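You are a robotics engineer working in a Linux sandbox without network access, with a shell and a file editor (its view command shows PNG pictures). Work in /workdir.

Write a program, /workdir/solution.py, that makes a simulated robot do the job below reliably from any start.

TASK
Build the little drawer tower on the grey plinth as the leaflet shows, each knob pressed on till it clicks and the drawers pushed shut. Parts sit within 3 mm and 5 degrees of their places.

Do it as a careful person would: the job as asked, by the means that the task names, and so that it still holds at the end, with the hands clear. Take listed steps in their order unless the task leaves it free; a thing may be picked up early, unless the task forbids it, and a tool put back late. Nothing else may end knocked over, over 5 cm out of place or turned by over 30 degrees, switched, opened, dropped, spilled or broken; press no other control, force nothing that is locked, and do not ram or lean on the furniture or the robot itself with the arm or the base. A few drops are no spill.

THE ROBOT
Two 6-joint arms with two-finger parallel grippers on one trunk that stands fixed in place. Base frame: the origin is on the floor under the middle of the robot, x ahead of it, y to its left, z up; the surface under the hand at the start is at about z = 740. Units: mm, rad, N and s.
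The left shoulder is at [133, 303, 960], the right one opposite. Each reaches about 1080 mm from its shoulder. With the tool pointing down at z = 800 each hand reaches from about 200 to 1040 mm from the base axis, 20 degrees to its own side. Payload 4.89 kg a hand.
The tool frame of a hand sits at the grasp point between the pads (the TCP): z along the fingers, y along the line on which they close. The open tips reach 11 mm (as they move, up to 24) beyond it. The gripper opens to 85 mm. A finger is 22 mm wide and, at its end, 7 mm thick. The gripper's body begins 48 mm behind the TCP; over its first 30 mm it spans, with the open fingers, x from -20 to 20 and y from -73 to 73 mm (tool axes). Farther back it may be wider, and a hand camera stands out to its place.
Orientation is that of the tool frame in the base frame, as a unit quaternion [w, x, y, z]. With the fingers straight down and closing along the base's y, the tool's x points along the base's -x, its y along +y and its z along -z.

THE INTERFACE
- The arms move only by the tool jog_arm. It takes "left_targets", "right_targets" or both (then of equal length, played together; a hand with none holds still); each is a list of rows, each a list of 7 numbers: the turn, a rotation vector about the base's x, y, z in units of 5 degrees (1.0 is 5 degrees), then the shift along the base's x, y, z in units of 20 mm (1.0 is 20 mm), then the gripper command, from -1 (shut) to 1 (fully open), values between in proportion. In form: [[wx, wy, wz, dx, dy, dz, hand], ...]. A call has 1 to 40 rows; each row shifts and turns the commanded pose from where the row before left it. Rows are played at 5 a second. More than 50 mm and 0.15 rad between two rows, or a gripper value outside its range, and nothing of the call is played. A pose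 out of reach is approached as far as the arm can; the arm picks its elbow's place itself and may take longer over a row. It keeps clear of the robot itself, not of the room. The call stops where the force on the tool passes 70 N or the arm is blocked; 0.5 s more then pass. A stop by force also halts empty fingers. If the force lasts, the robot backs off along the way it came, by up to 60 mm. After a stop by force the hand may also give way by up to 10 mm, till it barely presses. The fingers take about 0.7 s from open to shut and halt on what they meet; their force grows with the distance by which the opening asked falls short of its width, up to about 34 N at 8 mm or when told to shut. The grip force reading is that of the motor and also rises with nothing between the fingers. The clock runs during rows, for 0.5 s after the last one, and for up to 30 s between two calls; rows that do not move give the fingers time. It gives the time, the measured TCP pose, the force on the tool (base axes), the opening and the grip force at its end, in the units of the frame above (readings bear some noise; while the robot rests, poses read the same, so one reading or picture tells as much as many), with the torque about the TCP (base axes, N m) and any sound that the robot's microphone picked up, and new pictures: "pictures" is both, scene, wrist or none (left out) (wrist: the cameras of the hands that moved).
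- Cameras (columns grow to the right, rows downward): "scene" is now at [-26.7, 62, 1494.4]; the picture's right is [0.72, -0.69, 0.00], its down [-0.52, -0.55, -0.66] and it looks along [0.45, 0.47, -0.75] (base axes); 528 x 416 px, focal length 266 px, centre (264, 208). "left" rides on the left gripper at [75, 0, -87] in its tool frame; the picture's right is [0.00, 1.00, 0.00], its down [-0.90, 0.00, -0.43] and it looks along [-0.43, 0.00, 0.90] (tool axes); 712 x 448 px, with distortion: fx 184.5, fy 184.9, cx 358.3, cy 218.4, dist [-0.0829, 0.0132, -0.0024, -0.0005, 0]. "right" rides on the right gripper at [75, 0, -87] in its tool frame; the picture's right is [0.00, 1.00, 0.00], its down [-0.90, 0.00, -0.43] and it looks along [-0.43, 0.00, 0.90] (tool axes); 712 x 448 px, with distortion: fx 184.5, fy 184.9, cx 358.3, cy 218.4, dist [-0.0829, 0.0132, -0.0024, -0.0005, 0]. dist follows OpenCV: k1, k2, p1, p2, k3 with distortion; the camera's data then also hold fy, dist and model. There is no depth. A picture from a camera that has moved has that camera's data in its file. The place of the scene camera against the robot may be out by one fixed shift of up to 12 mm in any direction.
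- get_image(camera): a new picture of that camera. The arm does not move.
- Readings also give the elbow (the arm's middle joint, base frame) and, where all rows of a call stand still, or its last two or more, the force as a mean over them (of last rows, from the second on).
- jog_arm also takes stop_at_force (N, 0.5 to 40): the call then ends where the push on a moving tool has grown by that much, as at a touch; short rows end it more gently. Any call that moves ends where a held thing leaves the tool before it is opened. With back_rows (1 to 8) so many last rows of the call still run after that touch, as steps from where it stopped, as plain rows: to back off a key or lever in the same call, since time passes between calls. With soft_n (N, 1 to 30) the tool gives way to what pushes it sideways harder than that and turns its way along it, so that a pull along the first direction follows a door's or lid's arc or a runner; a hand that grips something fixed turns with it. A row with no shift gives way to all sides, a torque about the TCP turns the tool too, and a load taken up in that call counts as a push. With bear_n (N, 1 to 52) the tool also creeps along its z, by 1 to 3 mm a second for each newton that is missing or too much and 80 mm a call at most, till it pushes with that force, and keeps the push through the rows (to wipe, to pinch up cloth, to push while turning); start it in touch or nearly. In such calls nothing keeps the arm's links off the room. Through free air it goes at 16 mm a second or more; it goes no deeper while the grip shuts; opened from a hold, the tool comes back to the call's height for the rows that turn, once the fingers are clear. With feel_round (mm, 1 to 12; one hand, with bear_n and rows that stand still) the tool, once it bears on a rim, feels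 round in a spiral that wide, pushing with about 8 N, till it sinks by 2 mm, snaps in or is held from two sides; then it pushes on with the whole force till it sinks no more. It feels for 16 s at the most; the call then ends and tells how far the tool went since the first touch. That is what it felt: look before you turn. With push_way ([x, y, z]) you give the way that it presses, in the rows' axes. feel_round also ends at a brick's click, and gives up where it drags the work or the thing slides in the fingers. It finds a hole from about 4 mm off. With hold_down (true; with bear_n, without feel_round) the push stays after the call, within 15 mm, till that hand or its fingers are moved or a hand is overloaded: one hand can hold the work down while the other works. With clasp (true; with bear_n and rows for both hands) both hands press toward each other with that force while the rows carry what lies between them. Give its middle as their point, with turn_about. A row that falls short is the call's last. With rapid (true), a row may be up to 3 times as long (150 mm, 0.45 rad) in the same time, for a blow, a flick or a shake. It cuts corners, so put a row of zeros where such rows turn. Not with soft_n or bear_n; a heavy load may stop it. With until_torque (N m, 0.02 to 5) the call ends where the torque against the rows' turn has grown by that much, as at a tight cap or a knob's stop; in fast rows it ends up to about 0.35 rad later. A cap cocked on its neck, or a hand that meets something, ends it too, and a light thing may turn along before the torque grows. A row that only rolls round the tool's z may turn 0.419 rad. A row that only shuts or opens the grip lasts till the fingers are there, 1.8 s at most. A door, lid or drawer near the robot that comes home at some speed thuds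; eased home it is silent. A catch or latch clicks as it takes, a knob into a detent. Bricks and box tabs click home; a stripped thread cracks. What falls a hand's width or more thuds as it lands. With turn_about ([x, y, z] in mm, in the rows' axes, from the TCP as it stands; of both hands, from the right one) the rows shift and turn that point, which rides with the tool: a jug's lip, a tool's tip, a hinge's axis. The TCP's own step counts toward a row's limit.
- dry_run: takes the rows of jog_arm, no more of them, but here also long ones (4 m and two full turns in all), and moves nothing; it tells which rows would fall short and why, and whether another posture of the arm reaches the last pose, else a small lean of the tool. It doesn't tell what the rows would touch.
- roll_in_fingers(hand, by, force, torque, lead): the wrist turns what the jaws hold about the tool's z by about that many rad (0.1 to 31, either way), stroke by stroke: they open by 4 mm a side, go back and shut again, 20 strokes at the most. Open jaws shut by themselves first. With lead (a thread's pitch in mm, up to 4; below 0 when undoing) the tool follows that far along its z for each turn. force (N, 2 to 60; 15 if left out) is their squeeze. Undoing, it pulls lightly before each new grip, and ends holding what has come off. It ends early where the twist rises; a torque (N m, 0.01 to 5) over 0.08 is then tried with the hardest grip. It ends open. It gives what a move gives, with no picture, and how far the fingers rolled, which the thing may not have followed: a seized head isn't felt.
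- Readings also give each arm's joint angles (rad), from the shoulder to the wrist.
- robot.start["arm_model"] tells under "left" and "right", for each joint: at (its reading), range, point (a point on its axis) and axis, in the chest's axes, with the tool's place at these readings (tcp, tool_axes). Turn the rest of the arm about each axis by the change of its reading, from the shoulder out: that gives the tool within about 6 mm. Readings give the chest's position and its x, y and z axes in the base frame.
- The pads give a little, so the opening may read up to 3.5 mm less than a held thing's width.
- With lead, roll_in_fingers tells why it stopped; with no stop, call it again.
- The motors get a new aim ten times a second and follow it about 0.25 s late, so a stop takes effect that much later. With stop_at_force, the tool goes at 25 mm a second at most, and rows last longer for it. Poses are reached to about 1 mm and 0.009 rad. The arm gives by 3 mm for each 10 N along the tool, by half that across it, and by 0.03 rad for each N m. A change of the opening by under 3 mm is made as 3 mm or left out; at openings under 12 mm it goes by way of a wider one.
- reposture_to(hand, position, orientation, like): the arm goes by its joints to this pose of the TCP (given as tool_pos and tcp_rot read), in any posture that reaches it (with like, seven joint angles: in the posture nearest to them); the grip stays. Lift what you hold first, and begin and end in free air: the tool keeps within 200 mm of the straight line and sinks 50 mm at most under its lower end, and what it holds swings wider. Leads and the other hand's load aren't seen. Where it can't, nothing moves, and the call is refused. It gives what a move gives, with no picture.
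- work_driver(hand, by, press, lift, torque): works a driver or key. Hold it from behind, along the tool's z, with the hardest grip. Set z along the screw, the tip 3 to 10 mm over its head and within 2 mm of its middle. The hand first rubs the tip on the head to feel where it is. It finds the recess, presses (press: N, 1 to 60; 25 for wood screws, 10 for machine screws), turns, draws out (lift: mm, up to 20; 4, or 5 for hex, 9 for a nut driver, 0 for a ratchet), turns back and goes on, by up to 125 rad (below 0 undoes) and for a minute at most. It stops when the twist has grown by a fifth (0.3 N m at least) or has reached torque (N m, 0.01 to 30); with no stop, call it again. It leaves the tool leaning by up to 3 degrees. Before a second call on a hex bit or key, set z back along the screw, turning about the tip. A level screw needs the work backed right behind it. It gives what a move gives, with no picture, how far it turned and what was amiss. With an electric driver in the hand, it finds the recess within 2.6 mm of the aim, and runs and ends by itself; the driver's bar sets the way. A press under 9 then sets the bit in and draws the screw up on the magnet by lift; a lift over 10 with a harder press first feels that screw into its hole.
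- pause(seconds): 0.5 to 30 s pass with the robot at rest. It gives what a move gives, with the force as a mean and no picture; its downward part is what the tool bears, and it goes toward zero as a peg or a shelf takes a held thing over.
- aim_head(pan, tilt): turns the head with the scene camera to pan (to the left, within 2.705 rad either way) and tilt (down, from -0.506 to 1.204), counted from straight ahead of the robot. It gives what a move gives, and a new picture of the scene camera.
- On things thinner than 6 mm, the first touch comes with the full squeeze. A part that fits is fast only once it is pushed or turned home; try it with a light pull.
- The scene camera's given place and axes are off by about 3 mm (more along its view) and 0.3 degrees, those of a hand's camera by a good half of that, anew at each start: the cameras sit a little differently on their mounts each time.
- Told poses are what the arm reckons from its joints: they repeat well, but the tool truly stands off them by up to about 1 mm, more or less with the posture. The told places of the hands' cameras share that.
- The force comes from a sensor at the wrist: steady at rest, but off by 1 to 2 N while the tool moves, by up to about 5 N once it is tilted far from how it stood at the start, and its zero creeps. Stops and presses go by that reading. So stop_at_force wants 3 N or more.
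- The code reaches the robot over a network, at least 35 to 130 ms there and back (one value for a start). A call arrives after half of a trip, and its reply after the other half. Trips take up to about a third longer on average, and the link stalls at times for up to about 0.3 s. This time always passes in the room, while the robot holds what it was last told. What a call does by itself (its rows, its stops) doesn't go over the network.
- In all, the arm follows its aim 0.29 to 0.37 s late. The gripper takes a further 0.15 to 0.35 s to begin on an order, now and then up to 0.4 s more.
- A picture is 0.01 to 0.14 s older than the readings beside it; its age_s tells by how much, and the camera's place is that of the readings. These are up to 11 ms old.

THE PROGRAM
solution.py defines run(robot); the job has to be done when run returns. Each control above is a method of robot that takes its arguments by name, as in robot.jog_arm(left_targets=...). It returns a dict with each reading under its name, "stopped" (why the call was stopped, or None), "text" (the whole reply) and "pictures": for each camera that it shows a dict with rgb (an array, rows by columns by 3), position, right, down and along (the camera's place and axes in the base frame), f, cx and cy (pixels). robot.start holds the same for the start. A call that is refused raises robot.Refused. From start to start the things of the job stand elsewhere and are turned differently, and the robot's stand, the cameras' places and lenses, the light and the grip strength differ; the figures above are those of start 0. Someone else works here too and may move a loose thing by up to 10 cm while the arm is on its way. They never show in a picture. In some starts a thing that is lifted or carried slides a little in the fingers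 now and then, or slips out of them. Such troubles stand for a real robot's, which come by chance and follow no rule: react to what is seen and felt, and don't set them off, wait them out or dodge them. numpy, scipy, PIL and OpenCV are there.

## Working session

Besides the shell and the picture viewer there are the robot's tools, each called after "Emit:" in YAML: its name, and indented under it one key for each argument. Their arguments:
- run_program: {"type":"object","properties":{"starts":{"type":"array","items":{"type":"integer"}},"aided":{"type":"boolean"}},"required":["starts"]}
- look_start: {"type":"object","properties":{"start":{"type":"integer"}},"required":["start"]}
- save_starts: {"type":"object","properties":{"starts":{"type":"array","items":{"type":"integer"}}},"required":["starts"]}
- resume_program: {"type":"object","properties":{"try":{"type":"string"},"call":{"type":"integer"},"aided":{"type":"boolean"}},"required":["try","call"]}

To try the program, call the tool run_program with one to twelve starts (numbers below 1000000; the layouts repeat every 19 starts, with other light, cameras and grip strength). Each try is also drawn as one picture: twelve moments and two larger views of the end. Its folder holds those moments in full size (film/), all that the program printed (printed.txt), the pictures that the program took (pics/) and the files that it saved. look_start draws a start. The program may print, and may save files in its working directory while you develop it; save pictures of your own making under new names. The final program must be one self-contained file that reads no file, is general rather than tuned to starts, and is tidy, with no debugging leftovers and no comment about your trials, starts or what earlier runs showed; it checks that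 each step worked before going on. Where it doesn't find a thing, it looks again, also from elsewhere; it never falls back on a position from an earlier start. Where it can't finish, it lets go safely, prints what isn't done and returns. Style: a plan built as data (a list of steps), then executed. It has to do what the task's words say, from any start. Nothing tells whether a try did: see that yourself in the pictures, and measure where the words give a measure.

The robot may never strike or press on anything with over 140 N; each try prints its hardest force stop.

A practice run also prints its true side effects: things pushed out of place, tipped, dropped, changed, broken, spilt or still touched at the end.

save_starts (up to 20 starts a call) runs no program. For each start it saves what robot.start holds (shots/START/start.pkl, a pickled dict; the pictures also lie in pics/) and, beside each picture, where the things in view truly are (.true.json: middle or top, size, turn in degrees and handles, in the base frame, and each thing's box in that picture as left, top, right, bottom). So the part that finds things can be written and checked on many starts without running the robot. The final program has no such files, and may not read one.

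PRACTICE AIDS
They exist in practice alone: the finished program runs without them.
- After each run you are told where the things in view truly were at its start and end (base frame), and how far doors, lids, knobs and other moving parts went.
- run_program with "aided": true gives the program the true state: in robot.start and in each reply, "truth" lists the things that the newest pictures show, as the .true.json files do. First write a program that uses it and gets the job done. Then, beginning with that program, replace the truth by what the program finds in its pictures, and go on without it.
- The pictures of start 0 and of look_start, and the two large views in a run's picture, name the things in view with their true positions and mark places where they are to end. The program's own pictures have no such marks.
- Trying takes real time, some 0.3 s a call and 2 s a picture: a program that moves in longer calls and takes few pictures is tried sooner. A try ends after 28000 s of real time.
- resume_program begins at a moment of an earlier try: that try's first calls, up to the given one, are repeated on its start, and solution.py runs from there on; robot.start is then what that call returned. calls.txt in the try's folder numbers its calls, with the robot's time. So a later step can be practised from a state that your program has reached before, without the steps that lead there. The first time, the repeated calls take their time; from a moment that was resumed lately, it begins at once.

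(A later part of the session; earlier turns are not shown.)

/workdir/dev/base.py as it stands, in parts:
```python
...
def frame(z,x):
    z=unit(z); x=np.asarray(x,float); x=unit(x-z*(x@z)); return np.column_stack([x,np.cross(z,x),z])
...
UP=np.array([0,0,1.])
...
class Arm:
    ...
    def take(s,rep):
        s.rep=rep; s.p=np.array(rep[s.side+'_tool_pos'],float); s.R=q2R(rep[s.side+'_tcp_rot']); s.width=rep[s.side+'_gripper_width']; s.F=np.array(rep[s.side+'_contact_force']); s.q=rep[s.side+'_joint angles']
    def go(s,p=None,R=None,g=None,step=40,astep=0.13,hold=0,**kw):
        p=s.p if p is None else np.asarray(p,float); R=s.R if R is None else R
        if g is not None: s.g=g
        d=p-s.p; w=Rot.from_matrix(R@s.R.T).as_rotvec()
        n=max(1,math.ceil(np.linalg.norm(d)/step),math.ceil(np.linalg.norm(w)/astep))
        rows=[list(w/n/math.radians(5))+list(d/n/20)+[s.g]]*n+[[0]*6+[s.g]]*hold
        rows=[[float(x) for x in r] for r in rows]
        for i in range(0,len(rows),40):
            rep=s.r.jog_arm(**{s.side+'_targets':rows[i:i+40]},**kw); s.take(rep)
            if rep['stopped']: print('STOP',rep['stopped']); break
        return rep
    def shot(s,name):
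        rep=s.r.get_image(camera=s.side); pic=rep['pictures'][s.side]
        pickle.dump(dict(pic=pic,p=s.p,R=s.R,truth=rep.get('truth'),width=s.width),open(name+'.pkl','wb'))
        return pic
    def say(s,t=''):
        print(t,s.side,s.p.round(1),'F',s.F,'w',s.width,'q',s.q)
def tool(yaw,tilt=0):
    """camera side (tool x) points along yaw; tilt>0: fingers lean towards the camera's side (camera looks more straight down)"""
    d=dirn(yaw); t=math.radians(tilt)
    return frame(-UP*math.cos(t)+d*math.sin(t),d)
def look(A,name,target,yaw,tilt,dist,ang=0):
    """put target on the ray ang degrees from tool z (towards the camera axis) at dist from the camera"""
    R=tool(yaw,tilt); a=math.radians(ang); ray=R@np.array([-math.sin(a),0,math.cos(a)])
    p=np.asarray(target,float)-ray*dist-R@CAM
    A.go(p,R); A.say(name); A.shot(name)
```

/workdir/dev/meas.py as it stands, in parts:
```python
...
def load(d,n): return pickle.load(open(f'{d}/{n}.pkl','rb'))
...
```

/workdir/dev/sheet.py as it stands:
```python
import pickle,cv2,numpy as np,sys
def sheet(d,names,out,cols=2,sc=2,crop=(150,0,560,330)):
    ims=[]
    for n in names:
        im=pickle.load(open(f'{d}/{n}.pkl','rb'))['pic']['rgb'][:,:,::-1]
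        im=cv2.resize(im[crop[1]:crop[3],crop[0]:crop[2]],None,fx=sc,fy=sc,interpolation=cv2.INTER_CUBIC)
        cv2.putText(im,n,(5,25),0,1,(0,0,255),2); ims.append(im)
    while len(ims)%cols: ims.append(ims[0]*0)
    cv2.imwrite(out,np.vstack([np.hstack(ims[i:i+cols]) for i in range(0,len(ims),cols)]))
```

View /workdir/pics/a.png

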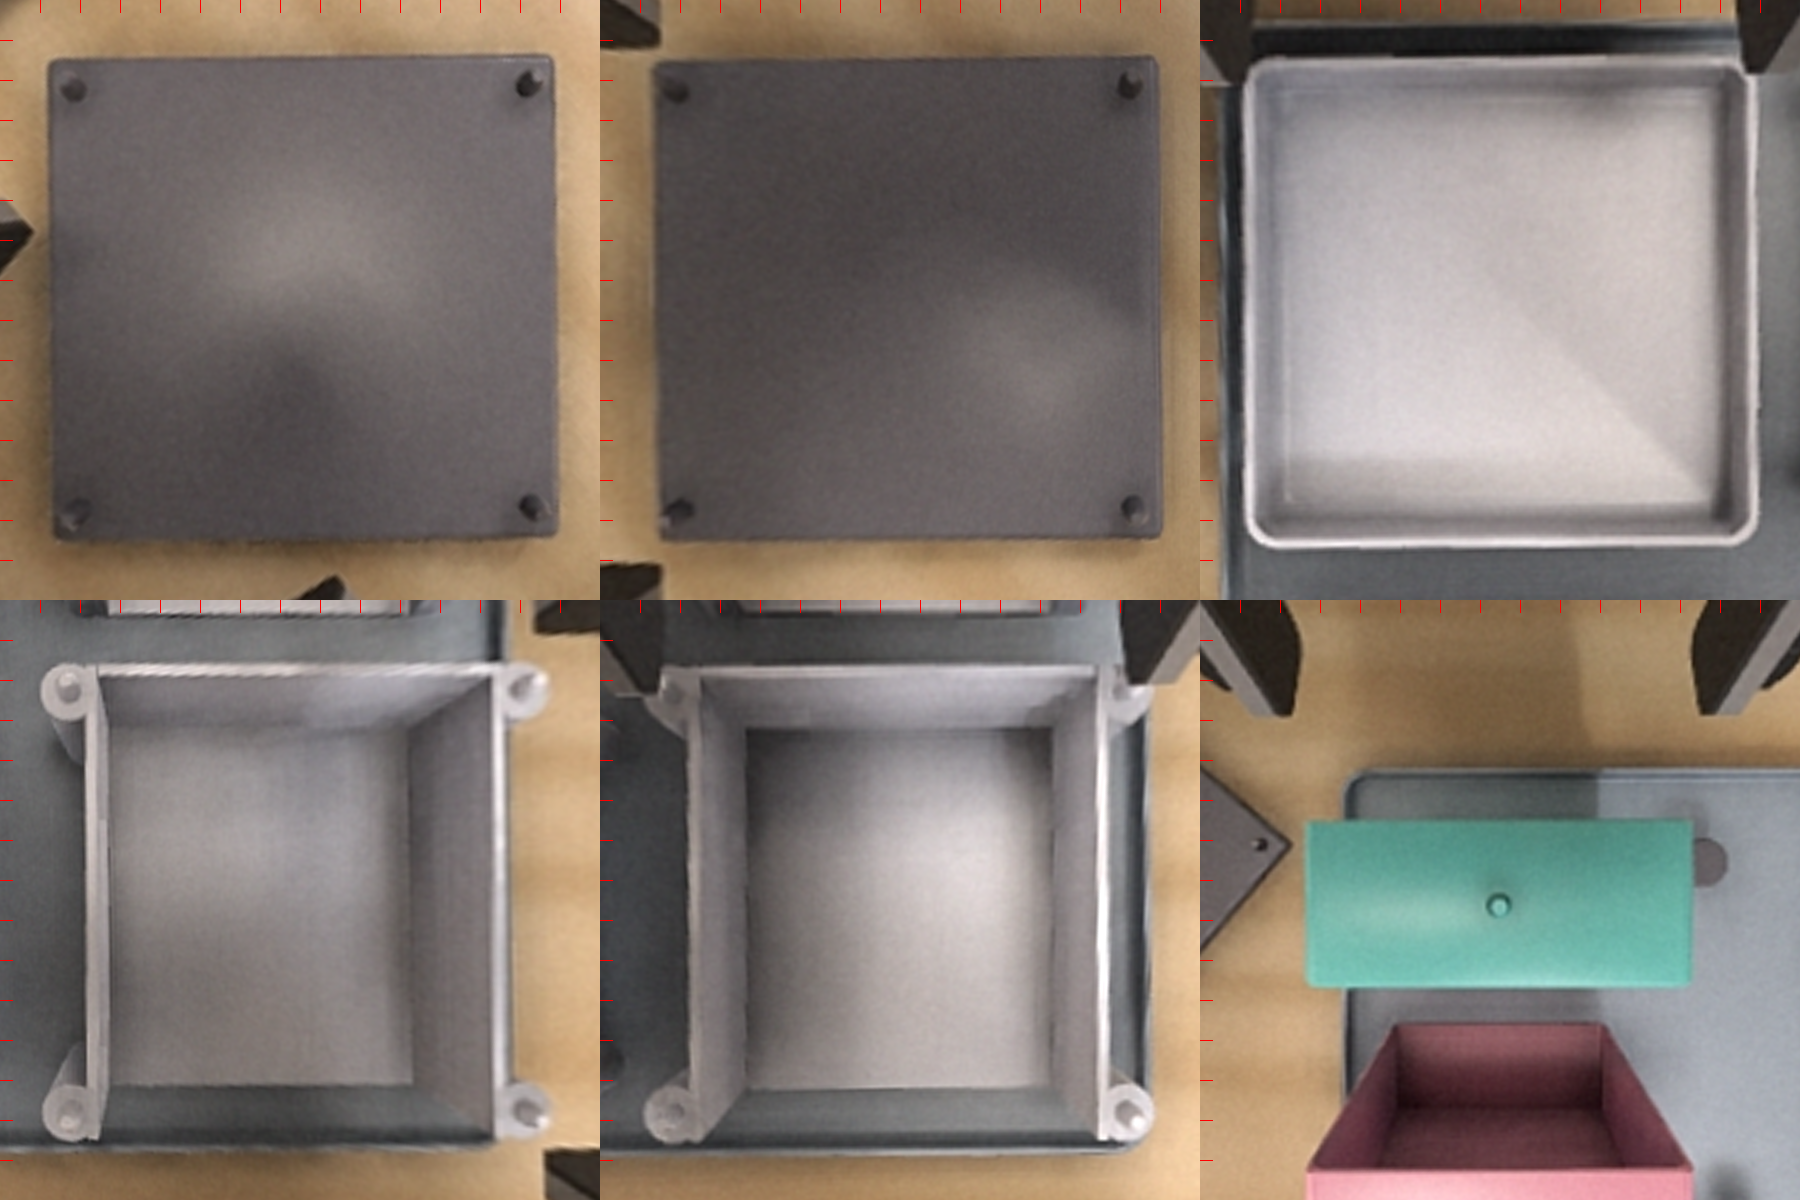

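```bash
cd /workdir; cat >> dev/base.py <<'E'
def G(w): return w/85*2-1
def Rz(deg): return Rot.from_euler('z',deg,degrees=True).as_matrix()
def extra(rep):
    keys=('clock','left_','right_','chest','head pan','left joints','right joints')
    return [l for l in rep['text'].split('\n') if not l.startswith(keys)]
def goto(A,p,R,tag='',n=2,**kw):
    for i in range(n):
        rep=A.go(p,R,**kw)
        e=A.p-p; w=Rot.from_matrix(A.R@R.T).as_rotvec()
        print(tag,'err',e.round(2),np.degrees(w).round(2),'F',A.F,extra(rep))
def touch(A,d,f=5,step=2,**kw):
    rep=A.go(A.p+np.asarray(d,float),step=step,stop_at_force=f,**kw); print('  touch ->',A.p,'F',A.F,'T',rep[A.side+'_ft_torque'],extra(rep)); return rep
E
cat > dev/e1.py <<'E'
def run(robot):
    L=Arm(robot,'left')
    R0=tool(180)
    goto(L,np.array([500,300,950.]),R0,'a',3)
    for d in (0.3,0.3,0.3,1,1,-0.5,-0.5,-2):
        p=L.p.copy(); rep=robot.jog_arm(left_targets=[[0,0,0,d/20,0,0,1]]); L.take(rep); print(d,(L.p-p).round(2),rep['clock'])
    p=L.p.copy(); rep=robot.pause(seconds=1); L.take(rep); print((L.p-p).round(2), rep.keys())
    def pose(c,yaw,z): return np.array([c[0],c[1],z]),Rz(yaw)
    src=[((434,372),-91),((586,370),-91),((436,524),-91)]
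    dst=((533,166),-41)
    for i,(c,yaw) in enumerate(src):
        # grip right side wall (local +x), camera to the front (local -y)
        loc=np.array([50.3,0,45]); Rl=frame(-UP,[0,-1,0])
        o,Ro=pose(c,yaw,744)
        p=o+Ro@loc; R=Ro@Rl
        L.go(p+UP*70,R,G(24)); L.shot(f'f{i}a')
        goto(L,p,R,'grasp',1)
        rep=L.go(g=-1,hold=3); L.say('shut'); print(rep['left_grasp_force'])
        L.shot(f'f{i}b')
        L.go(p+UP*(70+46*i),R); rep=robot.pause(seconds=1); L.take(rep); L.say('lifted'); print(rep['left_ft_torque'])
        o,Ro=pose(*dst,749+46*i)
        p=o+Ro@loc; R=Ro@Rl
        L.go(p+UP*65,R)
        goto(L,p+UP*14,R,'above')
        L.shot(f'f{i}c')
        touch(L,[0,0,-20],6)
        print('target',p.round(1))
        L.shot(f'f{i}d')
        if i==0:
            dst=((560,186),-90)
            o,Ro=pose(*dst,749)
            p2=o+Ro@loc; p2[2]=L.p[2]+0.5
            goto(L,p2,Ro@Rl,'drag',2,step=8,astep=0.05)
        L.go(g=G(24),hold=2)
        L.go(L.p+UP*70); L.shot(f'f{i}e')
    loc=np.array([62.8,0,39.]); Rl=frame(-UP,[0,-1,0])
    o,Ro=pose((588,522),-91,744)
    p=o+Ro@loc; R=Ro@Rl
    L.go(np.r_[p[:2],L.p[2]],R)
    L.go(p+UP*40,R,G(24)); touch(L,[0,0,-50],5)
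    L.go(L.p+UP*2); loc[2]=L.p[2]-744
    rep=L.go(g=-1,hold=3); L.say('shut'); L.shot('tb')
    L.go(L.p+UP*190); rep=robot.pause(seconds=1); L.take(rep); L.say('lifted')
    o,Ro=pose(*dst,749+46*3)
    p=o+Ro@loc; R=Ro@Rl
    L.go(p+UP*40,R)
    goto(L,p+UP*14,R,'above')
    L.shot('tc')
    touch(L,[0,0,-20],6)
    print('target',p.round(1))
    L.shot('td')
    L.go(g=G(24),hold=2)
    L.go(L.p+UP*70,g=1); L.shot('te')
E
cat dev/base.py dev/e1.py > solution.py
```

```text
(no output)
```

Emit:
run_program:
  starts: [1]
  aided: true

```text
start 1: the program ran to its end; ended at 103 s after 79 calls; force stops 0; side effects: none; picture: runs/005_start1/film.png
truly, at the start (base frame, mm): grey plinth middle [533.0, 166.0, 748.0], turned 139.0 degrees; tower frame middle [434.0, 372.0, 770.0], turned -91.0 degrees; little pink drawer middle [440.0, -15.0, 803.0], turned -90.0 degrees; tower frame middle [436.0, 524.0, 770.0], turned -91.0 degrees; little teal drawer middle [525.0, -15.0, 803.0], turned -90.0 degrees; tower frame middle [586.0, 370.0, 770.0], turned -91.0 degrees; little purple drawer middle [355.0, -15.0, 803.0], turned -90.0 degrees; tower top middle [588.0, 522.0, 757.0], turned -91.0 degrees; drawer knob middle [370.0, -120.0, 752.0], turned 90.0 degrees; drawer knob middle [533.0, -102.0, 752.0], turned -23.0 degrees; drawer knob middle [494.0, -174.0, 750.0], turned -33.0 degrees; drawer tray middle [440.0, -55.0, 745.0], turned -90.0 degrees; frame tray middle [511.0, 447.0, 745.0], turned -91.0 degrees; leaflet middle [886.0, 99.0, 873.0], turned -101.0 degrees
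truly, at the end (base frame, mm): grey plinth middle [560.0, 186.0, 748.0], turned 90.0 degrees; tower frame middle [560.0, 186.0, 776.0], turned -90.0 degrees; little pink drawer middle [440.0, -15.0, 803.0], turned -90.0 degrees; tower frame middle [561.0, 186.0, 868.0], turned -90.0 degrees; little teal drawer middle [525.0, -15.0, 803.0], turned -90.0 degrees; tower frame middle [560.0, 186.0, 822.0], turned -90.0 degrees; little purple drawer middle [355.0, -15.0, 803.0], turned -90.0 degrees; tower top middle [561.0, 185.0, 901.0], turned -90.0 degrees; drawer knob middle [370.0, -120.0, 752.0], turned 90.0 degrees; drawer knob middle [533.0, -102.0, 752.0], turned -23.0 degrees; drawer knob middle [494.0, -174.0, 750.0], turned -33.0 degrees; drawer tray middle [440.0, -55.0, 745.0], turned -90.0 degrees; leaflet middle [886.0, 99.0, 873.0], turned -101.0 degrees; frame tray middle [511.0, 447.0, 745.0], turned -91.0 degrees
.4] []
STOP stopped in row 10 (left hand): the force on the tool changed by as much as was asked; the commanded pose now lies on the row's line, as far along as the tool got
  touch -> [559.8 135.5 840.4] F [-0.2  0.   0.6] T [-0.06, -0.02, 0.01] ["stopped in row 10 (left hand): the force on the tool changed by as much as was asked; the commanded pose now lies on the row's line, as far along as the tool got"]
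target [560.  135.7 840. ]
grasp err [0.08 0.49 0.7 ] [-0.   -0.11 -0.15] F [0.1 0.  0. ] []
shut left [435.  474.1 789.5] F [-0.5 -0.2  0.3] w 2.8 q [-0.506, 0.171, 0.0, 2.491, 2.665, 1.571, -0.525]
23.6
lifted left [434.7 473.2 950.7] F [-0.2  0.2 -1.2] w 2.8 q [-0.504, -0.22, 0.0, 2.274, 2.053, 1.569, -0.515]
[-0.09, -0.01, 0.0]
above err [ 0.3 -0.1  0.1] [-0.11 -0.   -0.11] F [ 0.2  0.  -0.7] []
above err [ 0.4 -0.3 -0.1] [ 0.34  0.23 -0.11] F [ 0.   0.  -0.7] []
STOP stopped in row 10 (left hand): the force on the tool changed by as much as was asked; the commanded pose now lies on the row's line, as far along as the tool got
  touch -> [560.3 135.2 887.2] F [-0.6  0.1  0.6] T [-0.04, -0.03, 0.02] ["stopped in row 10 (left hand): the force on the tool changed by as much as was asked; the commanded pose now lies on the row's line, as far along as the tool got"]
target [560.  135.7 886. ]
STOP stopped in row 24 (left hand): the force on the tool changed by as much as was asked; the commanded pose now lies on the row's line, as far along as the tool got
  touch -> [586.9 459.5 780.3] F [0.  0.4 0.6] T [-0.07, -0.03, 0.02] ["stopped in row 24 (left hand): the force on the tool changed by as much as was asked; the commanded pose now lies on the row's line, as far along as the tool got"]
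shut left [587.1 459.6 782.3] F [-0.6  0.3  0. ] w 2.8 q [-0.33, 0.447, 0.0, 2.073, 2.519, 1.576, -0.346]
lifted left [586.8 459.1 971.8] F [ 0.4  0.2 -0.8] w 2.8 q [-0.33, 0.133, 0.0, 1.878, 2.012, 1.573, -0.347]
above err [ 0.1  0.5 -0.4] [ 0.11 -0.11 -0.34] F [ 0.   0.4 -0.7] []
above err [ 0.3 -0.6  0.7] [-0.11 -0.    0.23] F [ 0.   0.2 -0.5] []
STOP stopped in row 10 (left hand): the force on the tool changed by as much as was asked; the commanded pose now lies on the row's line, as far along as the tool got
  touch -> [560.4 122.7 926.1] F [0.2 0.5 0.4] T [-0.08, 0.0, 0.0] ["stopped in row 10 (left hand): the force on the tool changed by as much as was asked; the commanded pose now lies on the row's line, as far along as the tool got"]
target [560.  123.2 925.3]
```

```bash
cd /workdir; head -42 runs/005_start1/printed.txt | cut -c1-700; cd dev;  python3 -c "
from sheet import *
d='../runs/005_start1'
sheet(d,['f0b','f0c','f1c','f2c','tb','tc'],'../pics/a.png',3,1.2,(180,40,712,400))"
```

```text
a err [0.1 0.1 0.1] [ 0.11 -0.    0.11] F [ 0.   0.5 -0.1] []
a err [0.2 0.1 0.1] [0.   0.11 0.11] F [ 0.4  0.1 -0.1] []
a err [0.2 0.1 0.1] [ 0.    0.11 -0.34] F [0.2 0.5 0.6] []
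0.3 [0. 0. 0.] 4.7
0.3 [0. 0. 0.] 5.6
0.3 [ 0.9  0.1 -0.1] 6.6
1 [ 1.1 -0.5  0.1] 7.5
1 [ 0.8  0.5 -0.2] 8.5
-0.5 [0. 0. 0.] 9.5
-0.5 [-1.  -0.5  0. ] 10.4
-2 [-2.3  0.5  0. ] 11.4
[ 0.  -0.1  0.1] dict_keys(['stopped', 'text', 'clock', 'left_tool_pos', 'left_tcp_rot', 'left_contact_force', 'left_mean force', 'left_ft_torque', 'left_gripper_width', 'left_grasp_force', 'left_joint angles', 'left_elbow', 'right_tool_pos', 'right_tcp_rot', 'right_contact_force', 'right_mean force', 'right_ft_torque', 'right_gripper_width', 'right_grasp_force', 'right_joint angles', 'right_elbow', 'chest position', 'chest axes', 'head pan, tilt', 'truth', 'pictures'])
grasp err [ 0.48 -0.21 -0.2 ] [-0.11  0.12 -0.03] F [0.4 0.2 0.3] []
shut left [433.4 321.5 788.7] F [-0.3  0.1  0.2] w 2.8 q [-0.098, 0.188, 0.0, 2.468, 2.655, 1.569, -0.113]
24.1
lifted left [432.6 321.8 859.4] F [ 0.3 -0.4 -1. ] w 2.8 q [-0.099, -0.023, 0.0, 2.402, 2.377, 1.567, -0.117]
[-0.01, 0.04, -0.01]
above err [-0.06  1.1   0.7 ] [-0.26  0.01  0.03] F [ 0.3 -0.1 -1.1] []
above err [0.24 0.2  0.2 ] [-0.26  0.01  0.03] F [ 0.1  0.1 -0.9] []
STOP stopped in row 10 (left hand): the force on the tool changed by as much as was asked; the commanded pose now lies on the row's line, as far along as the tool got
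  touch -> [571.1 133.  794.7] F [ 0.4 -0.5  0.9] T [0.02, 0.11, 0.0] ["stopped in row 10 (left hand): the force on the tool changed by as much as was asked; the commanded pose now lies on the row's line, as far along as the tool got"]
target [571. 133. 794.]
drag err [ 0.3 -0.9 -0.4] [0.   0.   0.23] F [-0.2 -0.4 -0.5] []
drag err [ 0.  -0.6 -0.6] [ 0.    0.   -0.23] F [-0.5 -1.2 -0.1] []
grasp err [ 0.38 -0.71 -0.4 ] [ 0.23  0.11 -0.15] F [0.1 0.5 0.4] []
shut left [585.4 319.  788.5] F [-0.3  0.4  0.6] w 2.8 q [-0.063, 0.443, 0.0, 2.053, 2.494, 1.573, -0.084]
24.0
lifted left [585.5 319.  905.1] F [-0.1 -0.1 -1.3] w 2.8 q [-0.063, 0.232, 0.0, 1.955, 2.187, 1.571, -0.084]
[-0.03, -0.01, -0.03]
above err [0.5 0.5 0. ] [-0.11 -0.23 -0.23] F [ 0.   0.  -0.8] []
above err [-0.4  0.  -0.5] [ 0.34  0.   -0.23] F [ 0.   0.2 -0.4] []
STOP stopped in row 10 (left hand): the force on the tool changed by as much as was asked; the commanded pose now lies on the row's line, as far along as the tool got
  touch -> [559.8 135.5 840.4] F [-0.2  0.   0.6] T [-0.06, -0.02, 0.01] ["stopped in row 10 (left hand): the force on the tool changed by as much as was asked; the commanded pose now lies on the row's line, as far along as the tool got"]
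target [560.  135.7 840. ]
grasp err [0.08 0.49 0.7 ] [-0.   -0.11 -0.15] F [0.1 0.  0. ] []
shut left [435.  474.1 789.5] F [-0.5 -0.2  0.3] w 2.8 q [-0.506, 0.171, 0.0, 2.491, 2.665, 1.571, -0.525]
23.6
lifted left [434.7 473.2 950.7] F [-0.2  0.2 -1.2] w 2.8 q [-0.504, -0.22, 0.0, 2.274, 2.053, 1.569, -0.515]
[-0.09, -0.01, 0.0]
above err [ 0.3 -0.1  0.1] [-0.11 -0.   -0.11] F [ 0.2  0.  -0.7] []
above err [ 0.4 -0.3 -0.1] [ 0.34  0.23 -0.11] F [ 0.   0.  -0.7] []
STOP stopped in row 10 (left hand): the force on the tool changed by as much as was asked; the commanded pose now lies on the row's line, as far along as the tool got
```

View /workdir/pics/a.png

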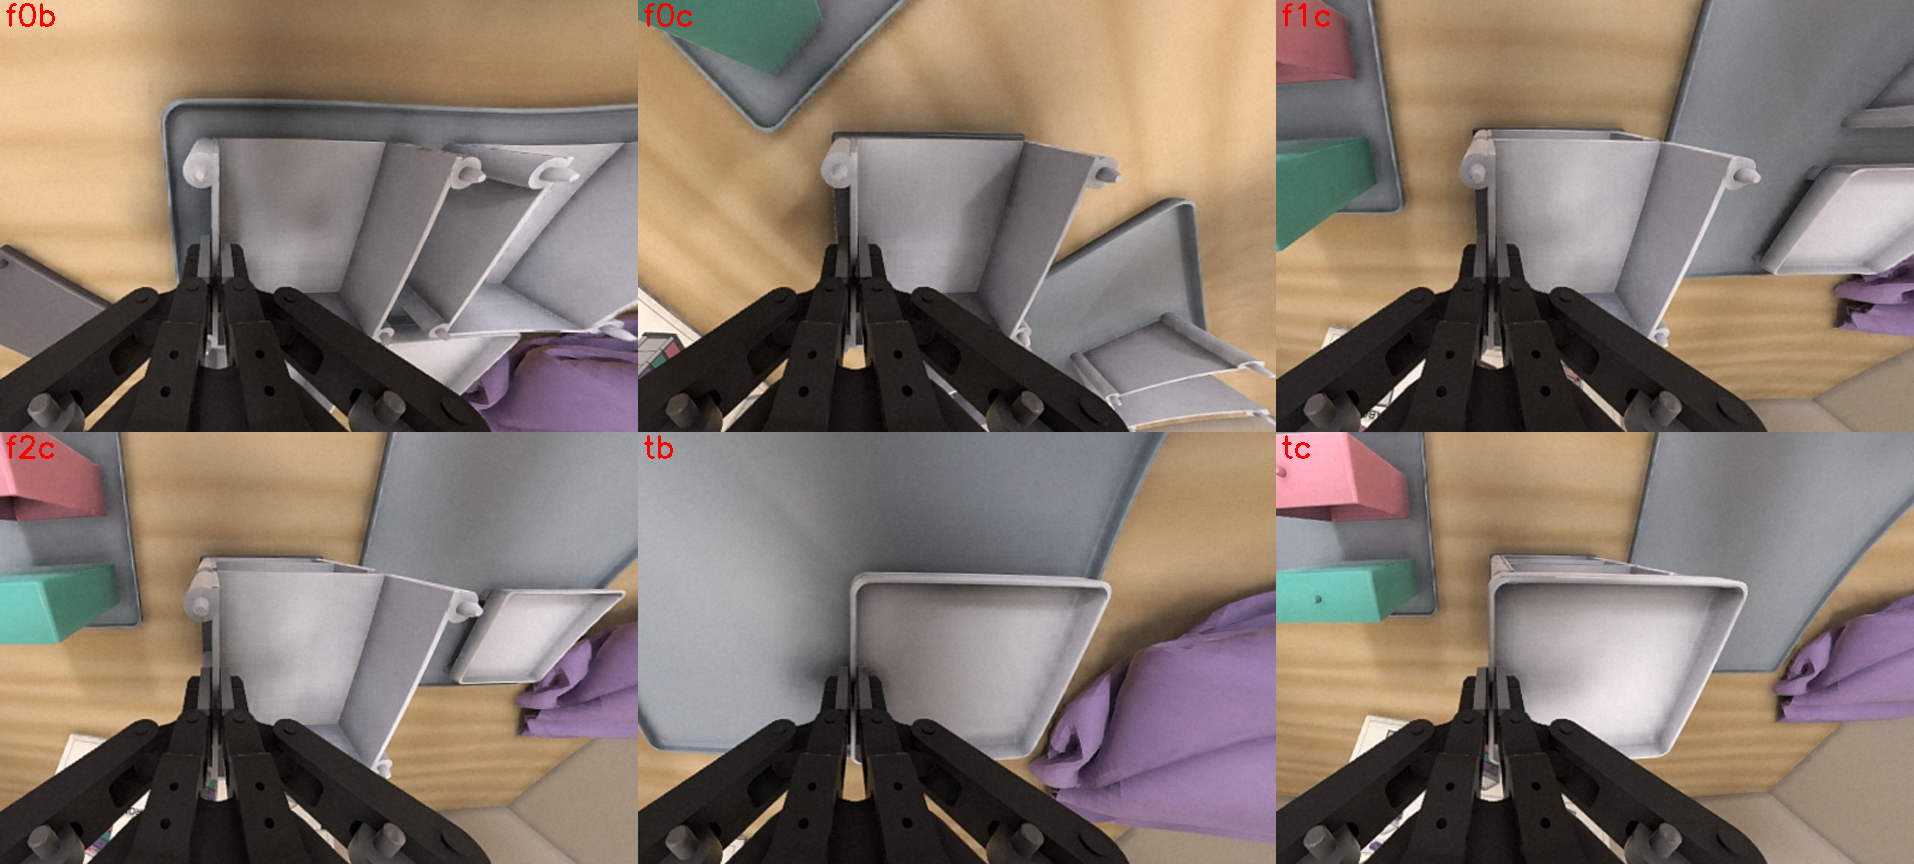

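View /workdir/runs/005_start1/film.png

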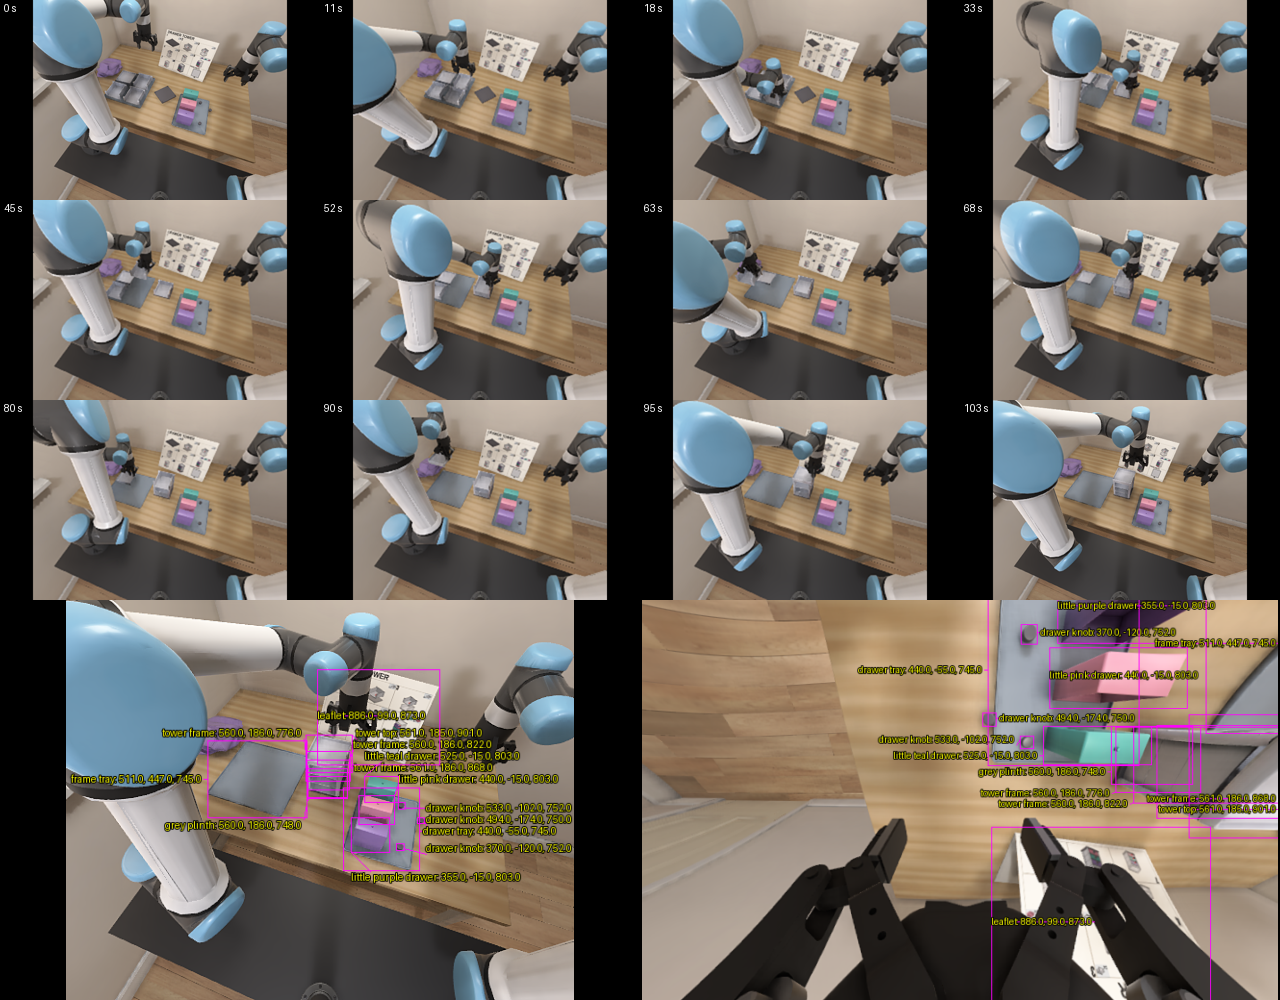

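```bash
cd /workdir; python3 - <<'E'
s=open('dev/base.py').read()
s=s.replace("s.n=0\n","s.n=0; s.cp=s.p.copy(); s.cR=s.R.copy()\n")
s=s.replace("p=s.p if p is None else np.asarray(p,float); R=s.R if R is None else R","p=s.cp if p is None else np.asarray(p,float); R=s.cR if R is None else R")
s=s.replace("d=p-s.p; w=Rot.from_matrix(R@s.R.T).as_rotvec()","d=p-s.cp; w=Rot.from_matrix(R@s.cR.T).as_rotvec(); s.cp=p.copy(); s.cR=R.copy()")
s=s.replace("if rep['stopped']: print('STOP',rep['stopped']); break","if rep['stopped'] or 'bear_n' in kw: s.cp=s.p.copy(); s.cR=s.R.copy()\n            if rep['stopped']: print('STOP',rep['stopped'][:90]); break")
s=s.replace("rep=A.go(A.p+np.asarray","rep=A.go(A.cp+np.asarray")
s=s.replace("if not l.startswith(keys)]","if not l.startswith(keys) and not l.startswith('stopped in')]")
open('dev/base.py','w').write(s)
E
cat > dev/e1.py <<'E'
def run(robot):
    L=Arm(robot,'left'); Rr=Arm(robot,'right')
    To=np.array([560.3,186,740.]); TR=Rz(-90)
    L.go([480,150,1040])
    for c,k in (((525,-15),1),((440,-15),0),((355,-15),2)):
        Rd=Rz(-90)@Rot.from_euler('x',-90,degrees=True).as_matrix()
        od=np.array([c[0],c[1],856.])-Rd@np.array([0,0,20.5])
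        t=math.radians(45)
        Rl=frame([0,math.sin(t),-math.cos(t)],[0,-1,0]); loc=np.array([-47,22,40.5])
        p=od+Rd@loc; R=Rd@Rl
        L.go(p-R[:,2]*50+UP*100,R,G(24)); L.go(p-R[:,2]*50); L.shot(f'd{k}a')
        L.go(p,step=15); L.go(g=-1,hold=3); L.say('shut'); L.shot(f'd{k}b')
        L.go(p+UP*160)
        def at(ins,dz=0): return To+TR@(np.array([0,-59-112+ins,10+46*k+3.7+dz])+loc)
        R=TR@Rl
        L.go(np.r_[at(-25)[:2],1000],R); L.go(at(-25,10)); goto(L,at(-6),R,'front',1); L.shot(f'd{k}c')
        touch(L,at(55)-L.cp,4,4); L.shot(f'd{k}d')
        L.go(g=G(24),hold=2); L.go(L.cp-R[:,2]*45)
        R=TR@frame([0,math.sin(1.),-math.cos(1.)],[0,1,0])
        def tip(y): return To+TR@np.array([-22,y,10+46*k+20])-R[:,2]*24
        L.go(L.cp+UP*60)
        R=TR@frame([0,math.sin(.9),-math.cos(.9)],[0,-1,0])
        L.go(tip(-140)+UP*50,R,-1); L.go(tip(-135)+UP*7); L.shot(f'd{k}e')
        touch(L,tip(-58)-tip(-135),4,4); print('tip local',TR.T@(L.p+L.R[:,2]*24-To)); L.shot(f'd{k}f')
        L.go(L.cp-R[:,2]*80); L.go(L.cp+UP*150)
    look(L,'tw0',To+TR@[0,-59,80],0,65,200,25)
    L.go(g=1); L.shot('tw1')
    print([t for t in robot.get_image(camera='left')['truth'] if 'little' in t['name'] or 'plinth' in t['name']])
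E
cat dev/base.py dev/e1.py > solution.py; tail -3 runs/005_start1/calls.txt; sed -i "s/look(L,'tw0'.*/L.go([330,186,900],TR@frame([0,math.sin(.9),-math.cos(.9)],[0,-1,0]))/" solution.py
```

```text
77 100.7 s jog_arm
78 102.5 s jog_arm
79 102.6 s get_image
```

Emit:
resume_program:
  try: "005_start1"
  call: 79
  aided: true

```text
start 1: the program ran to its end; ended at 212 s after 74 calls; force stops 0; side effects: none; picture: runs/006_start1/film.png
truly, at the start (base frame, mm): grey plinth middle [533.0, 166.0, 748.0], turned 139.0 degrees; tower frame middle [434.0, 372.0, 770.0], turned -91.0 degrees; little pink drawer middle [440.0, -15.0, 803.0], turned -90.0 degrees; tower frame middle [436.0, 524.0, 770.0], turned -91.0 degrees; little teal drawer middle [525.0, -15.0, 803.0], turned -90.0 degrees; tower frame middle [586.0, 370.0, 770.0], turned -91.0 degrees; little purple drawer middle [355.0, -15.0, 803.0], turned -90.0 degrees; tower top middle [588.0, 522.0, 757.0], turned -91.0 degrees; drawer knob middle [370.0, -120.0, 752.0], turned 90.0 degrees; drawer knob middle [533.0, -102.0, 752.0], turned -23.0 degrees; drawer knob middle [494.0, -174.0, 750.0], turned -33.0 degrees; drawer tray middle [440.0, -55.0, 745.0], turned -90.0 degrees; frame tray middle [511.0, 447.0, 745.0], turned -91.0 degrees; leaflet middle [886.0, 99.0, 873.0], turned -101.0 degrees
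truly, at the end (base frame, mm): grey plinth middle [559.0, 186.0, 748.0], turned 90.0 degrees; tower frame middle [559.0, 186.0, 776.0], turned -90.0 degrees; little pink drawer middle [419.0, 184.0, 801.0], turned -102.0 degrees; tower frame middle [560.0, 186.0, 868.0], turned -90.0 degrees; little teal drawer middle [414.0, 178.0, 760.0], turned -102.0 degrees; tower frame middle [560.0, 186.0, 822.0], turned -90.0 degrees; little purple drawer middle [423.0, 187.0, 842.0], turned -102.0 degrees; tower top middle [560.0, 186.0, 901.0], turned -90.0 degrees; drawer knob middle [370.0, -120.0, 752.0], turned 90.0 degrees; drawer knob middle [533.0, -102.0, 752.0], turned -23.0 degrees; drawer knob middle [494.0, -174.0, 750.0], turned -33.0 degrees; drawer tray middle [440.0, -55.0, 745.0], turned -90.0 degrees; frame tray middle [511.0, 447.0, 745.0], turned -91.0 degrees
shut left [544.1  32.2 834.3] F [-1.   0.2  2.2] w 2.8 q [0.358, 0.857, 0.0, 1.147, 1.248, 1.319, 0.258]
front err [-0.2  0.7 86.5] [0.11 0.18 0.04] F [ 0.3 -0.3 -1.6] []
  touch -> [465.7 233.3 926.3] F [ 0.2 -0.1 -2. ] T [0.05, -0.05, -0.06] []
STOP stopped in row 20 (left hand): the force on the tool changed by as much as was asked; the 
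  touch -> [477.  208.8 924.5] F [ 0.4 -0.5 -1. ] T [0.08, -0.05, 0.03] []
tip local [-22.84324117 -64.53333313 169.53970773]
shut left [460.   31.4 834.7] F [-1.6  0.2  2.8] w 2.8 q [0.403, 0.7, 0.0, 1.44, 1.396, 1.293, 0.293]
front err [ -1.    0.3 134. ] [-0.11  0.23 -0.04] F [ 0.  -0.4 -1.5] []
  touch -> [465.2 233.3 927.7] F [-0.6  0.4 -1.6] T [-0.01, -0.07, -0.08] []
STOP stopped in row 20 (left hand): the force on the tool changed by as much as was asked; the 
  touch -> [479.1 208.2 926.7] F [-0.8  0.1 -0.9] T [0.03, -0.08, -0.07] []
tip local [-22.13592263 -62.46039636 171.70589617]
shut left [374.6  31.2 833.3] F [-1.4  0.7  2.6] w 2.8 q [0.457, 0.565, 0.0, 1.688, 1.527, 1.251, 0.34]
front err [-0.1  0.  41.6] [-0.12 -0.03 -0.3 ] F [-0.3 -0.1 -1.2] []
  touch -> [465.8 233.  927.8] F [-0.5 -0.3 -1.4] T [0.09, -0.02, -0.01] []
STOP stopped in row 20 (left hand): the force on the tool changed by as much as was asked; the 
  touch -> [477.8 208.3 925.7] F [-0.7 -0.3 -0.3] T [0.04, -0.04, -0.01] []
tip local [-22.23587043 -63.69351058 170.78987447]
[{'name': 'grey plinth', 'centre': [559.0, 186.0, 748.0], 'size': [128.0, 122.0, 17.0], 'yaw': 90.0, 'tilt': 0, 'foot_top_z': [740.0, 757.0]}, {'name': 'little pink drawer', 'centre': [419.0, 184.0, 801.0], 'size': [96.0, 41.0, 119.0], 'yaw': -102.0, 'tilt': 90, 'foot_top_z': [781.0, 822.0]}, {'name': 'little teal drawer', 'centre': [414.0, 178.0, 760.0], 'size': [96.0, 41.0, 119.0], 'yaw': -102.0, 'tilt': 90, 'foot_top_z': [740.0, 781.0]}, {'name': 'little purple drawer', 'centre': [423.0, 187.0, 842.0], 'size': [96.0, 41.0, 119.0], 'yaw': -102.0, 'tilt': 90, 'foot_top_z': [822.0, 863.0]}]
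```

```bash
cd /workdir; python3 - <<'E'
import pickle,numpy as np
for s in (0,1,5,12):
    d=pickle.load(open(f'shots/{s}/start.pkl','rb'))
    for side in ('left','right'):
        m=d['arm_model'][side]; P=np.array(m['point'])[[0,1,3,4,5,6]]; A=np.array(m['axis'])[[0,1,3,4,5,6]]; q=np.array(m['at'])[[0,1,3,4,5,6]]
        from scipy.spatial.transform import Rotation as Rot
        T=np.array(m['tool_axes']); tcp=np.array(m['tcp'])
        # undo the joints
        P=P.copy();A=A.copy()
        for j in range(6):
            R=Rot.from_rotvec(-A[j]/np.linalg.norm(A[j])*q[j]).as_matrix()
            P[j+1:]=(P[j+1:]-P[j])@R.T+P[j]; A[j+1:]=A[j+1:]@R.T; tcp=R@(tcp-P[j])+P[j]; T=T@R.T
        if s<2: print(side,P.round(1).tolist(),A.round(3).tolist(),tcp.round(1),T.round(3).tolist())
        else: print(side,tcp.round(1))
E
cat > dev/e1.py <<'E'
def rows_to(A,p,R,n):
    w=Rot.from_matrix(R@A.R.T).as_rotvec(); d=p-A.p
    return [[float(x) for x in list(w/n/math.radians(5))+list(d/n/20)+[1]]]*n
def run(robot):
    L=Arm(robot,'left')
    t=math.radians(45); R=frame([math.sin(t),0,-math.cos(t)],[-1,0,0])
    r=rows_to(L,np.array([465,233,1000.]),R,1)+[[0,0,0,0,0,-1,1]]*10
    rep=robot.dry_run(left_targets=r); print(rep)
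    rep=robot.dry_run(left_targets=[[0,0,0,4,0,0,1]]*6); print(rep)
    rep=robot.dry_run(left_targets=[[0,0,0,0,-4,0,1]]*8); print(rep)
    rep=robot.dry_run(left_targets=[[0,0,0,1,0,0,1]]*2); print(rep)
    rep=robot.dry_run(left_targets=[[0,0,9,0,0,0,1]]*8); print(rep)
    L.go([465,233,1000],R); rep=L.go([465,233,800]); print(rep['text'])
E
cat dev/base.py dev/e1.py > solution.py
```

```text
left [[60.0, 420.0, 0.0], [60.0, 282.0, 0.0], [60.0, 413.0, 425.0], [60.1, 413.0, 817.1], [60.1, 286.0, 817.1], [160.1, 186.0, 817.0]] [[0.0, 0.0, -1.0], [-0.0, 1.0, 0.0], [-0.0, 1.0, -0.0], [0.0, -1.0, 0.0], [1.0, 0.0, -0.0], [-0.0, 1.0, 0.0]] [160.2  44.  817. ] [[-1.0, -0.0, 0.0], [-0.0, 0.0, -1.0], [0.0, -1.0, -0.0]]
right [[60.0, -420.0, 0.0], [60.0, -282.0, 0.0], [60.0, -413.0, 425.0], [60.0, -412.9, 817.0], [60.0, -285.9, 817.0], [160.0, -185.9, 816.9]] [[0.0, 0.0, 1.0], [0.0, 1.0, 0.0], [0.0, 1.0, -0.0], [-0.0, -1.0, 0.0], [-1.0, 0.0, 0.0], [-0.0, 1.0, 0.0]] [160.  -43.9 817. ] [[-1.0, -0.0, -0.0], [-0.0, -0.0, 1.0], [-0.0, 1.0, 0.0]]
left [[60.0, 420.0, 0.0], [60.0, 282.0, 0.0], [60.0, 413.0, 425.0], [60.0, 413.0, 817.0], [59.9, 285.9, 817.0], [160.0, 186.0, 817.0]] [[0.0, 0.0, -1.0], [-0.0, 1.0, 0.0], [-0.0, 1.0, 0.0], [0.0, -1.0, -0.0], [1.0, 0.0, -0.0], [-0.0, 1.0, 0.0]] [160.   43.9 817. ] [[-1.0, -0.0, 0.0], [-0.0, 0.0, -1.0], [0.0, -1.0, -0.0]]
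right [[60.0, -420.0, 0.0], [60.0, -282.0, 0.0], [60.0, -413.0, 425.0], [60.0, -413.0, 817.0], [60.0, -286.0, 817.0], [160.0, -185.9, 817.0]] [[0.0, 0.0, 1.0], [-0.0, 1.0, 0.0], [-0.0, 1.0, -0.0], [0.0, -1.0, 0.0], [-1.0, -0.0, 0.0], [-0.0, 1.0, 0.0]] [160.  -43.8 816.9] [[-1.0, -0.0, 0.0], [0.0, -0.0, 1.0], [-0.0, 1.0, 0.0]]
left [160.1  44.1 817.2]
right [160.1 -44.  817. ]
left [160.   43.9 816.9]
right [159.9 -44.  817. ]
```

Emit:
run_program:
  starts: [1]
  aided: true

```text
start 1: the program ran to its end; ended at 4 s after 7 calls; force stops 0; side effects: none; picture: runs/007_start1/film.png
truly, at the start (base frame, mm): grey plinth middle [533.0, 166.0, 748.0], turned 139.0 degrees; tower frame middle [434.0, 372.0, 770.0], turned -91.0 degrees; little pink drawer middle [440.0, -15.0, 803.0], turned -90.0 degrees; tower frame middle [436.0, 524.0, 770.0], turned -91.0 degrees; little teal drawer middle [525.0, -15.0, 803.0], turned -90.0 degrees; tower frame middle [586.0, 370.0, 770.0], turned -91.0 degrees; little purple drawer middle [355.0, -15.0, 803.0], turned -90.0 degrees; tower top middle [588.0, 522.0, 757.0], turned -91.0 degrees; drawer knob middle [370.0, -120.0, 752.0], turned 90.0 degrees; drawer knob middle [533.0, -102.0, 752.0], turned -23.0 degrees; drawer knob middle [494.0, -174.0, 750.0], turned -33.0 degrees; drawer tray middle [440.0, -55.0, 745.0], turned -90.0 degrees; frame tray middle [511.0, 447.0, 745.0], turned -91.0 degrees; leaflet middle [886.0, 99.0, 873.0], turned -101.0 degrees
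truly, at the end (base frame, mm): grey plinth middle [533.0, 166.0, 748.0], turned 139.0 degrees; tower frame middle [434.0, 372.0, 770.0], turned -91.0 degrees; little pink drawer middle [440.0, -15.0, 803.0], turned -90.0 degrees; tower frame middle [436.0, 524.0, 770.0], turned -91.0 degrees; little teal drawer middle [525.0, -15.0, 803.0], turned -90.0 degrees; tower frame middle [586.0, 370.0, 770.0], turned -91.0 degrees; little purple drawer middle [355.0, -15.0, 803.0], turned -90.0 degrees; tower top middle [588.0, 522.0, 757.0], turned -91.0 degrees; drawer knob middle [370.0, -120.0, 752.0], turned 90.0 degrees; drawer knob middle [533.0, -102.0, 752.0], turned -23.0 degrees; drawer knob middle [494.0, -174.0, 750.0], turned -33.0 degrees; frame tray middle [511.0, 447.0, 745.0], turned -91.0 degrees; drawer tray middle [440.0, -55.0, 745.0], turned -90.0 degrees; leaflet middle [886.0, 99.0, 873.0], turned -101.0 degrees
6.0, 41.0, 119.0], 'yaw': -90.0, 'tilt': 0, 'foot_top_z': [744.0, 863.0]}, {'name': 'tower frame', 'centre': [436.0, 524.0, 770.0], 'size': [126.0, 118.0, 53.0], 'yaw': -91.0, 'tilt': 0, 'foot_top_z': [744.0, 797.0]}, {'name': 'little teal drawer', 'centre': [525.0, -15.0, 803.0], 'size': [96.0, 41.0, 119.0], 'yaw': -90.0, 'tilt': 0, 'foot_top_z': [744.0, 863.0]}, {'name': 'tower frame', 'centre': [586.0, 370.0, 770.0], 'size': [126.0, 118.0, 53.0], 'yaw': -91.0, 'tilt': 0, 'foot_top_z': [744.0, 797.0]}, {'name': 'little purple drawer', 'centre': [355.0, -15.0, 803.0], 'size': [96.0, 41.0, 119.0], 'yaw': -90.0, 'tilt': 0, 'foot_top_z': [744.0, 863.0]}, {'name': 'tower top', 'centre': [588.0, 522.0, 757.0], 'size': [128.0, 122.0, 27.0], 'yaw': -91.0, 'tilt': 0, 'foot_top_z': [744.0, 771.0]}, {'name': 'drawer knob', 'centre': [370.0, -120.0,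 752.0], 'size': [21.0, 21.0, 17.0], 'yaw': 90.0, 'tilt': 0, 'foot_top_z': [744.0, 761.0]}, {'name': 'drawer knob', 'centre': [533.0, -102.0, 752.0], 'size': [21.0, 21.0, 17.0], 'yaw': -23.0, 'tilt': 0, 'foot_top_z': [744.0, 761.0]}, {'name': 'drawer knob', 'centre': [494.0, -174.0, 750.0], 'size': [21.0, 21.0, 17.0], 'yaw': -33.0, 'tilt': 15, 'foot_top_z': [738.0, 762.0]}, {'name': 'drawer tray', 'centre': [440.0, -55.0, 745.0], 'size': [220.0, 270.0, 11.0], 'yaw': -90.0, 'tilt': 0, 'foot_top_z': [740.0, 751.0]}, {'name': 'frame tray', 'centre': [511.0, 447.0, 745.0], 'size': [310.0, 310.0, 11.0], 'yaw': -91.0, 'tilt': 0, 'foot_top_z': [740.0, 751.0]}, {'name': 'leaflet', 'centre': [886.0, 99.0, 873.0], 'size': [420.0, 193.0, 265.0], 'yaw': -101.0, 'tilt': 0, 'foot_top_z': [740.0, 1005.0]}], 'pictures': {}}
clock: 4.4
left_tool_pos: [464.4, 232.6, 799.8]
left_tcp_rot: [0.381, -0.001, 0.925, 0.001]
left_contact_force: [1.1, -0.4, -1.2]
left_ft_torque: [0.07, 0.02, -0.02]
left_gripper_width: 85.2
left_grasp_force: 0.1
left_joint angles: [0.215, 0.695, 0.0, 2.641, 4.105, 1.726, 0.155]
left_elbow: [324.0, 354.9, 1287.2]
right_tool_pos: [565.0, -222.6, 984.6]
right_tcp_rot: [-0.001, 0.001, 1.0, 0.0]
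right_contact_force: [-0.7, 0.0, 0.8]
right_ft_torque: [0.01, -0.1, -0.01]
right_gripper_width: 85.2
right_grasp_force: 0.0
right_joint angles: [0.122, 0.154, 0.0, 1.819, 1.97, 1.571, 0.124]
right_elbow: [123.9, -404.9, 1380.1]
left joints allow a turn about the tool's z of: [3.142, -2.793]
chest position: [0.4, 0.1, 960.1]
chest axes: [[1.0, -0.0001, -0.0002], [0.0001, 1.0, 0.0], [0.0002, 0.0, 1.0]]
head pan, tilt: [0.325, 0.97]
```

```bash
cd /workdir; sed "s/'truth'.*//" runs/007_start1/printed.txt | head -5 | cut -c1-1200; cat runs/007_start1/calls.txt
```

```text
{'stopped': None, 'text': 'every row is in reach', 'every row is in reach': '', 
{'stopped': None, 'text': 'left hand would fall short: row 4, 5, 6 (row 4: joint 3 at its end (1 is at the shoulder); short by 30.0 mm and 0.0 rad; no clear posture reaches the last pose from here)', 'left hand would fall short': 'row 4, 5, 6 (row 4: joint 3 at its end (1 is at the shoulder); short by 30.0 mm and 0.0 rad; no clear posture reaches the last pose from here)', 
{'stopped': None, 'text': 'left hand would fall short: row 7, 8 (row 7: the arm would meet the other arm; short by 61.0 mm and 0.0 rad; no clear posture reaches the last pose from here)', 'left hand would fall short': 'row 7, 8 (row 7: the arm would meet the other arm; short by 61.0 mm and 0.0 rad; no clear posture reaches the last pose from here)', 
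{'stopped': None, 'text': 'every row is in reach', 'every row is in reach': '', 
{'stopped': None, 'text': 'left hand would fall short: row 5, 6, 7, 8 (row 5: joint 6 at its end (1 is at the shoulder); short by 1.0 mm and 0.803 rad; another posture of the arm reaches the last pose)', 'left hand would fall short': 'row 5, 6, 7, 8 (row 5: joint 6 at its end (1 is at the shoulder); short by 1.0 mm and 0.803 rad; another posture of the arm reaches the last pose)', 
1 0.1 s dry_run
2 0.2 s dry_run
3 0.3 s dry_run
4 0.3 s dry_run
5 0.4 s dry_run
6 2.6 s jog_arm
7 4.4 s jog_arm
```

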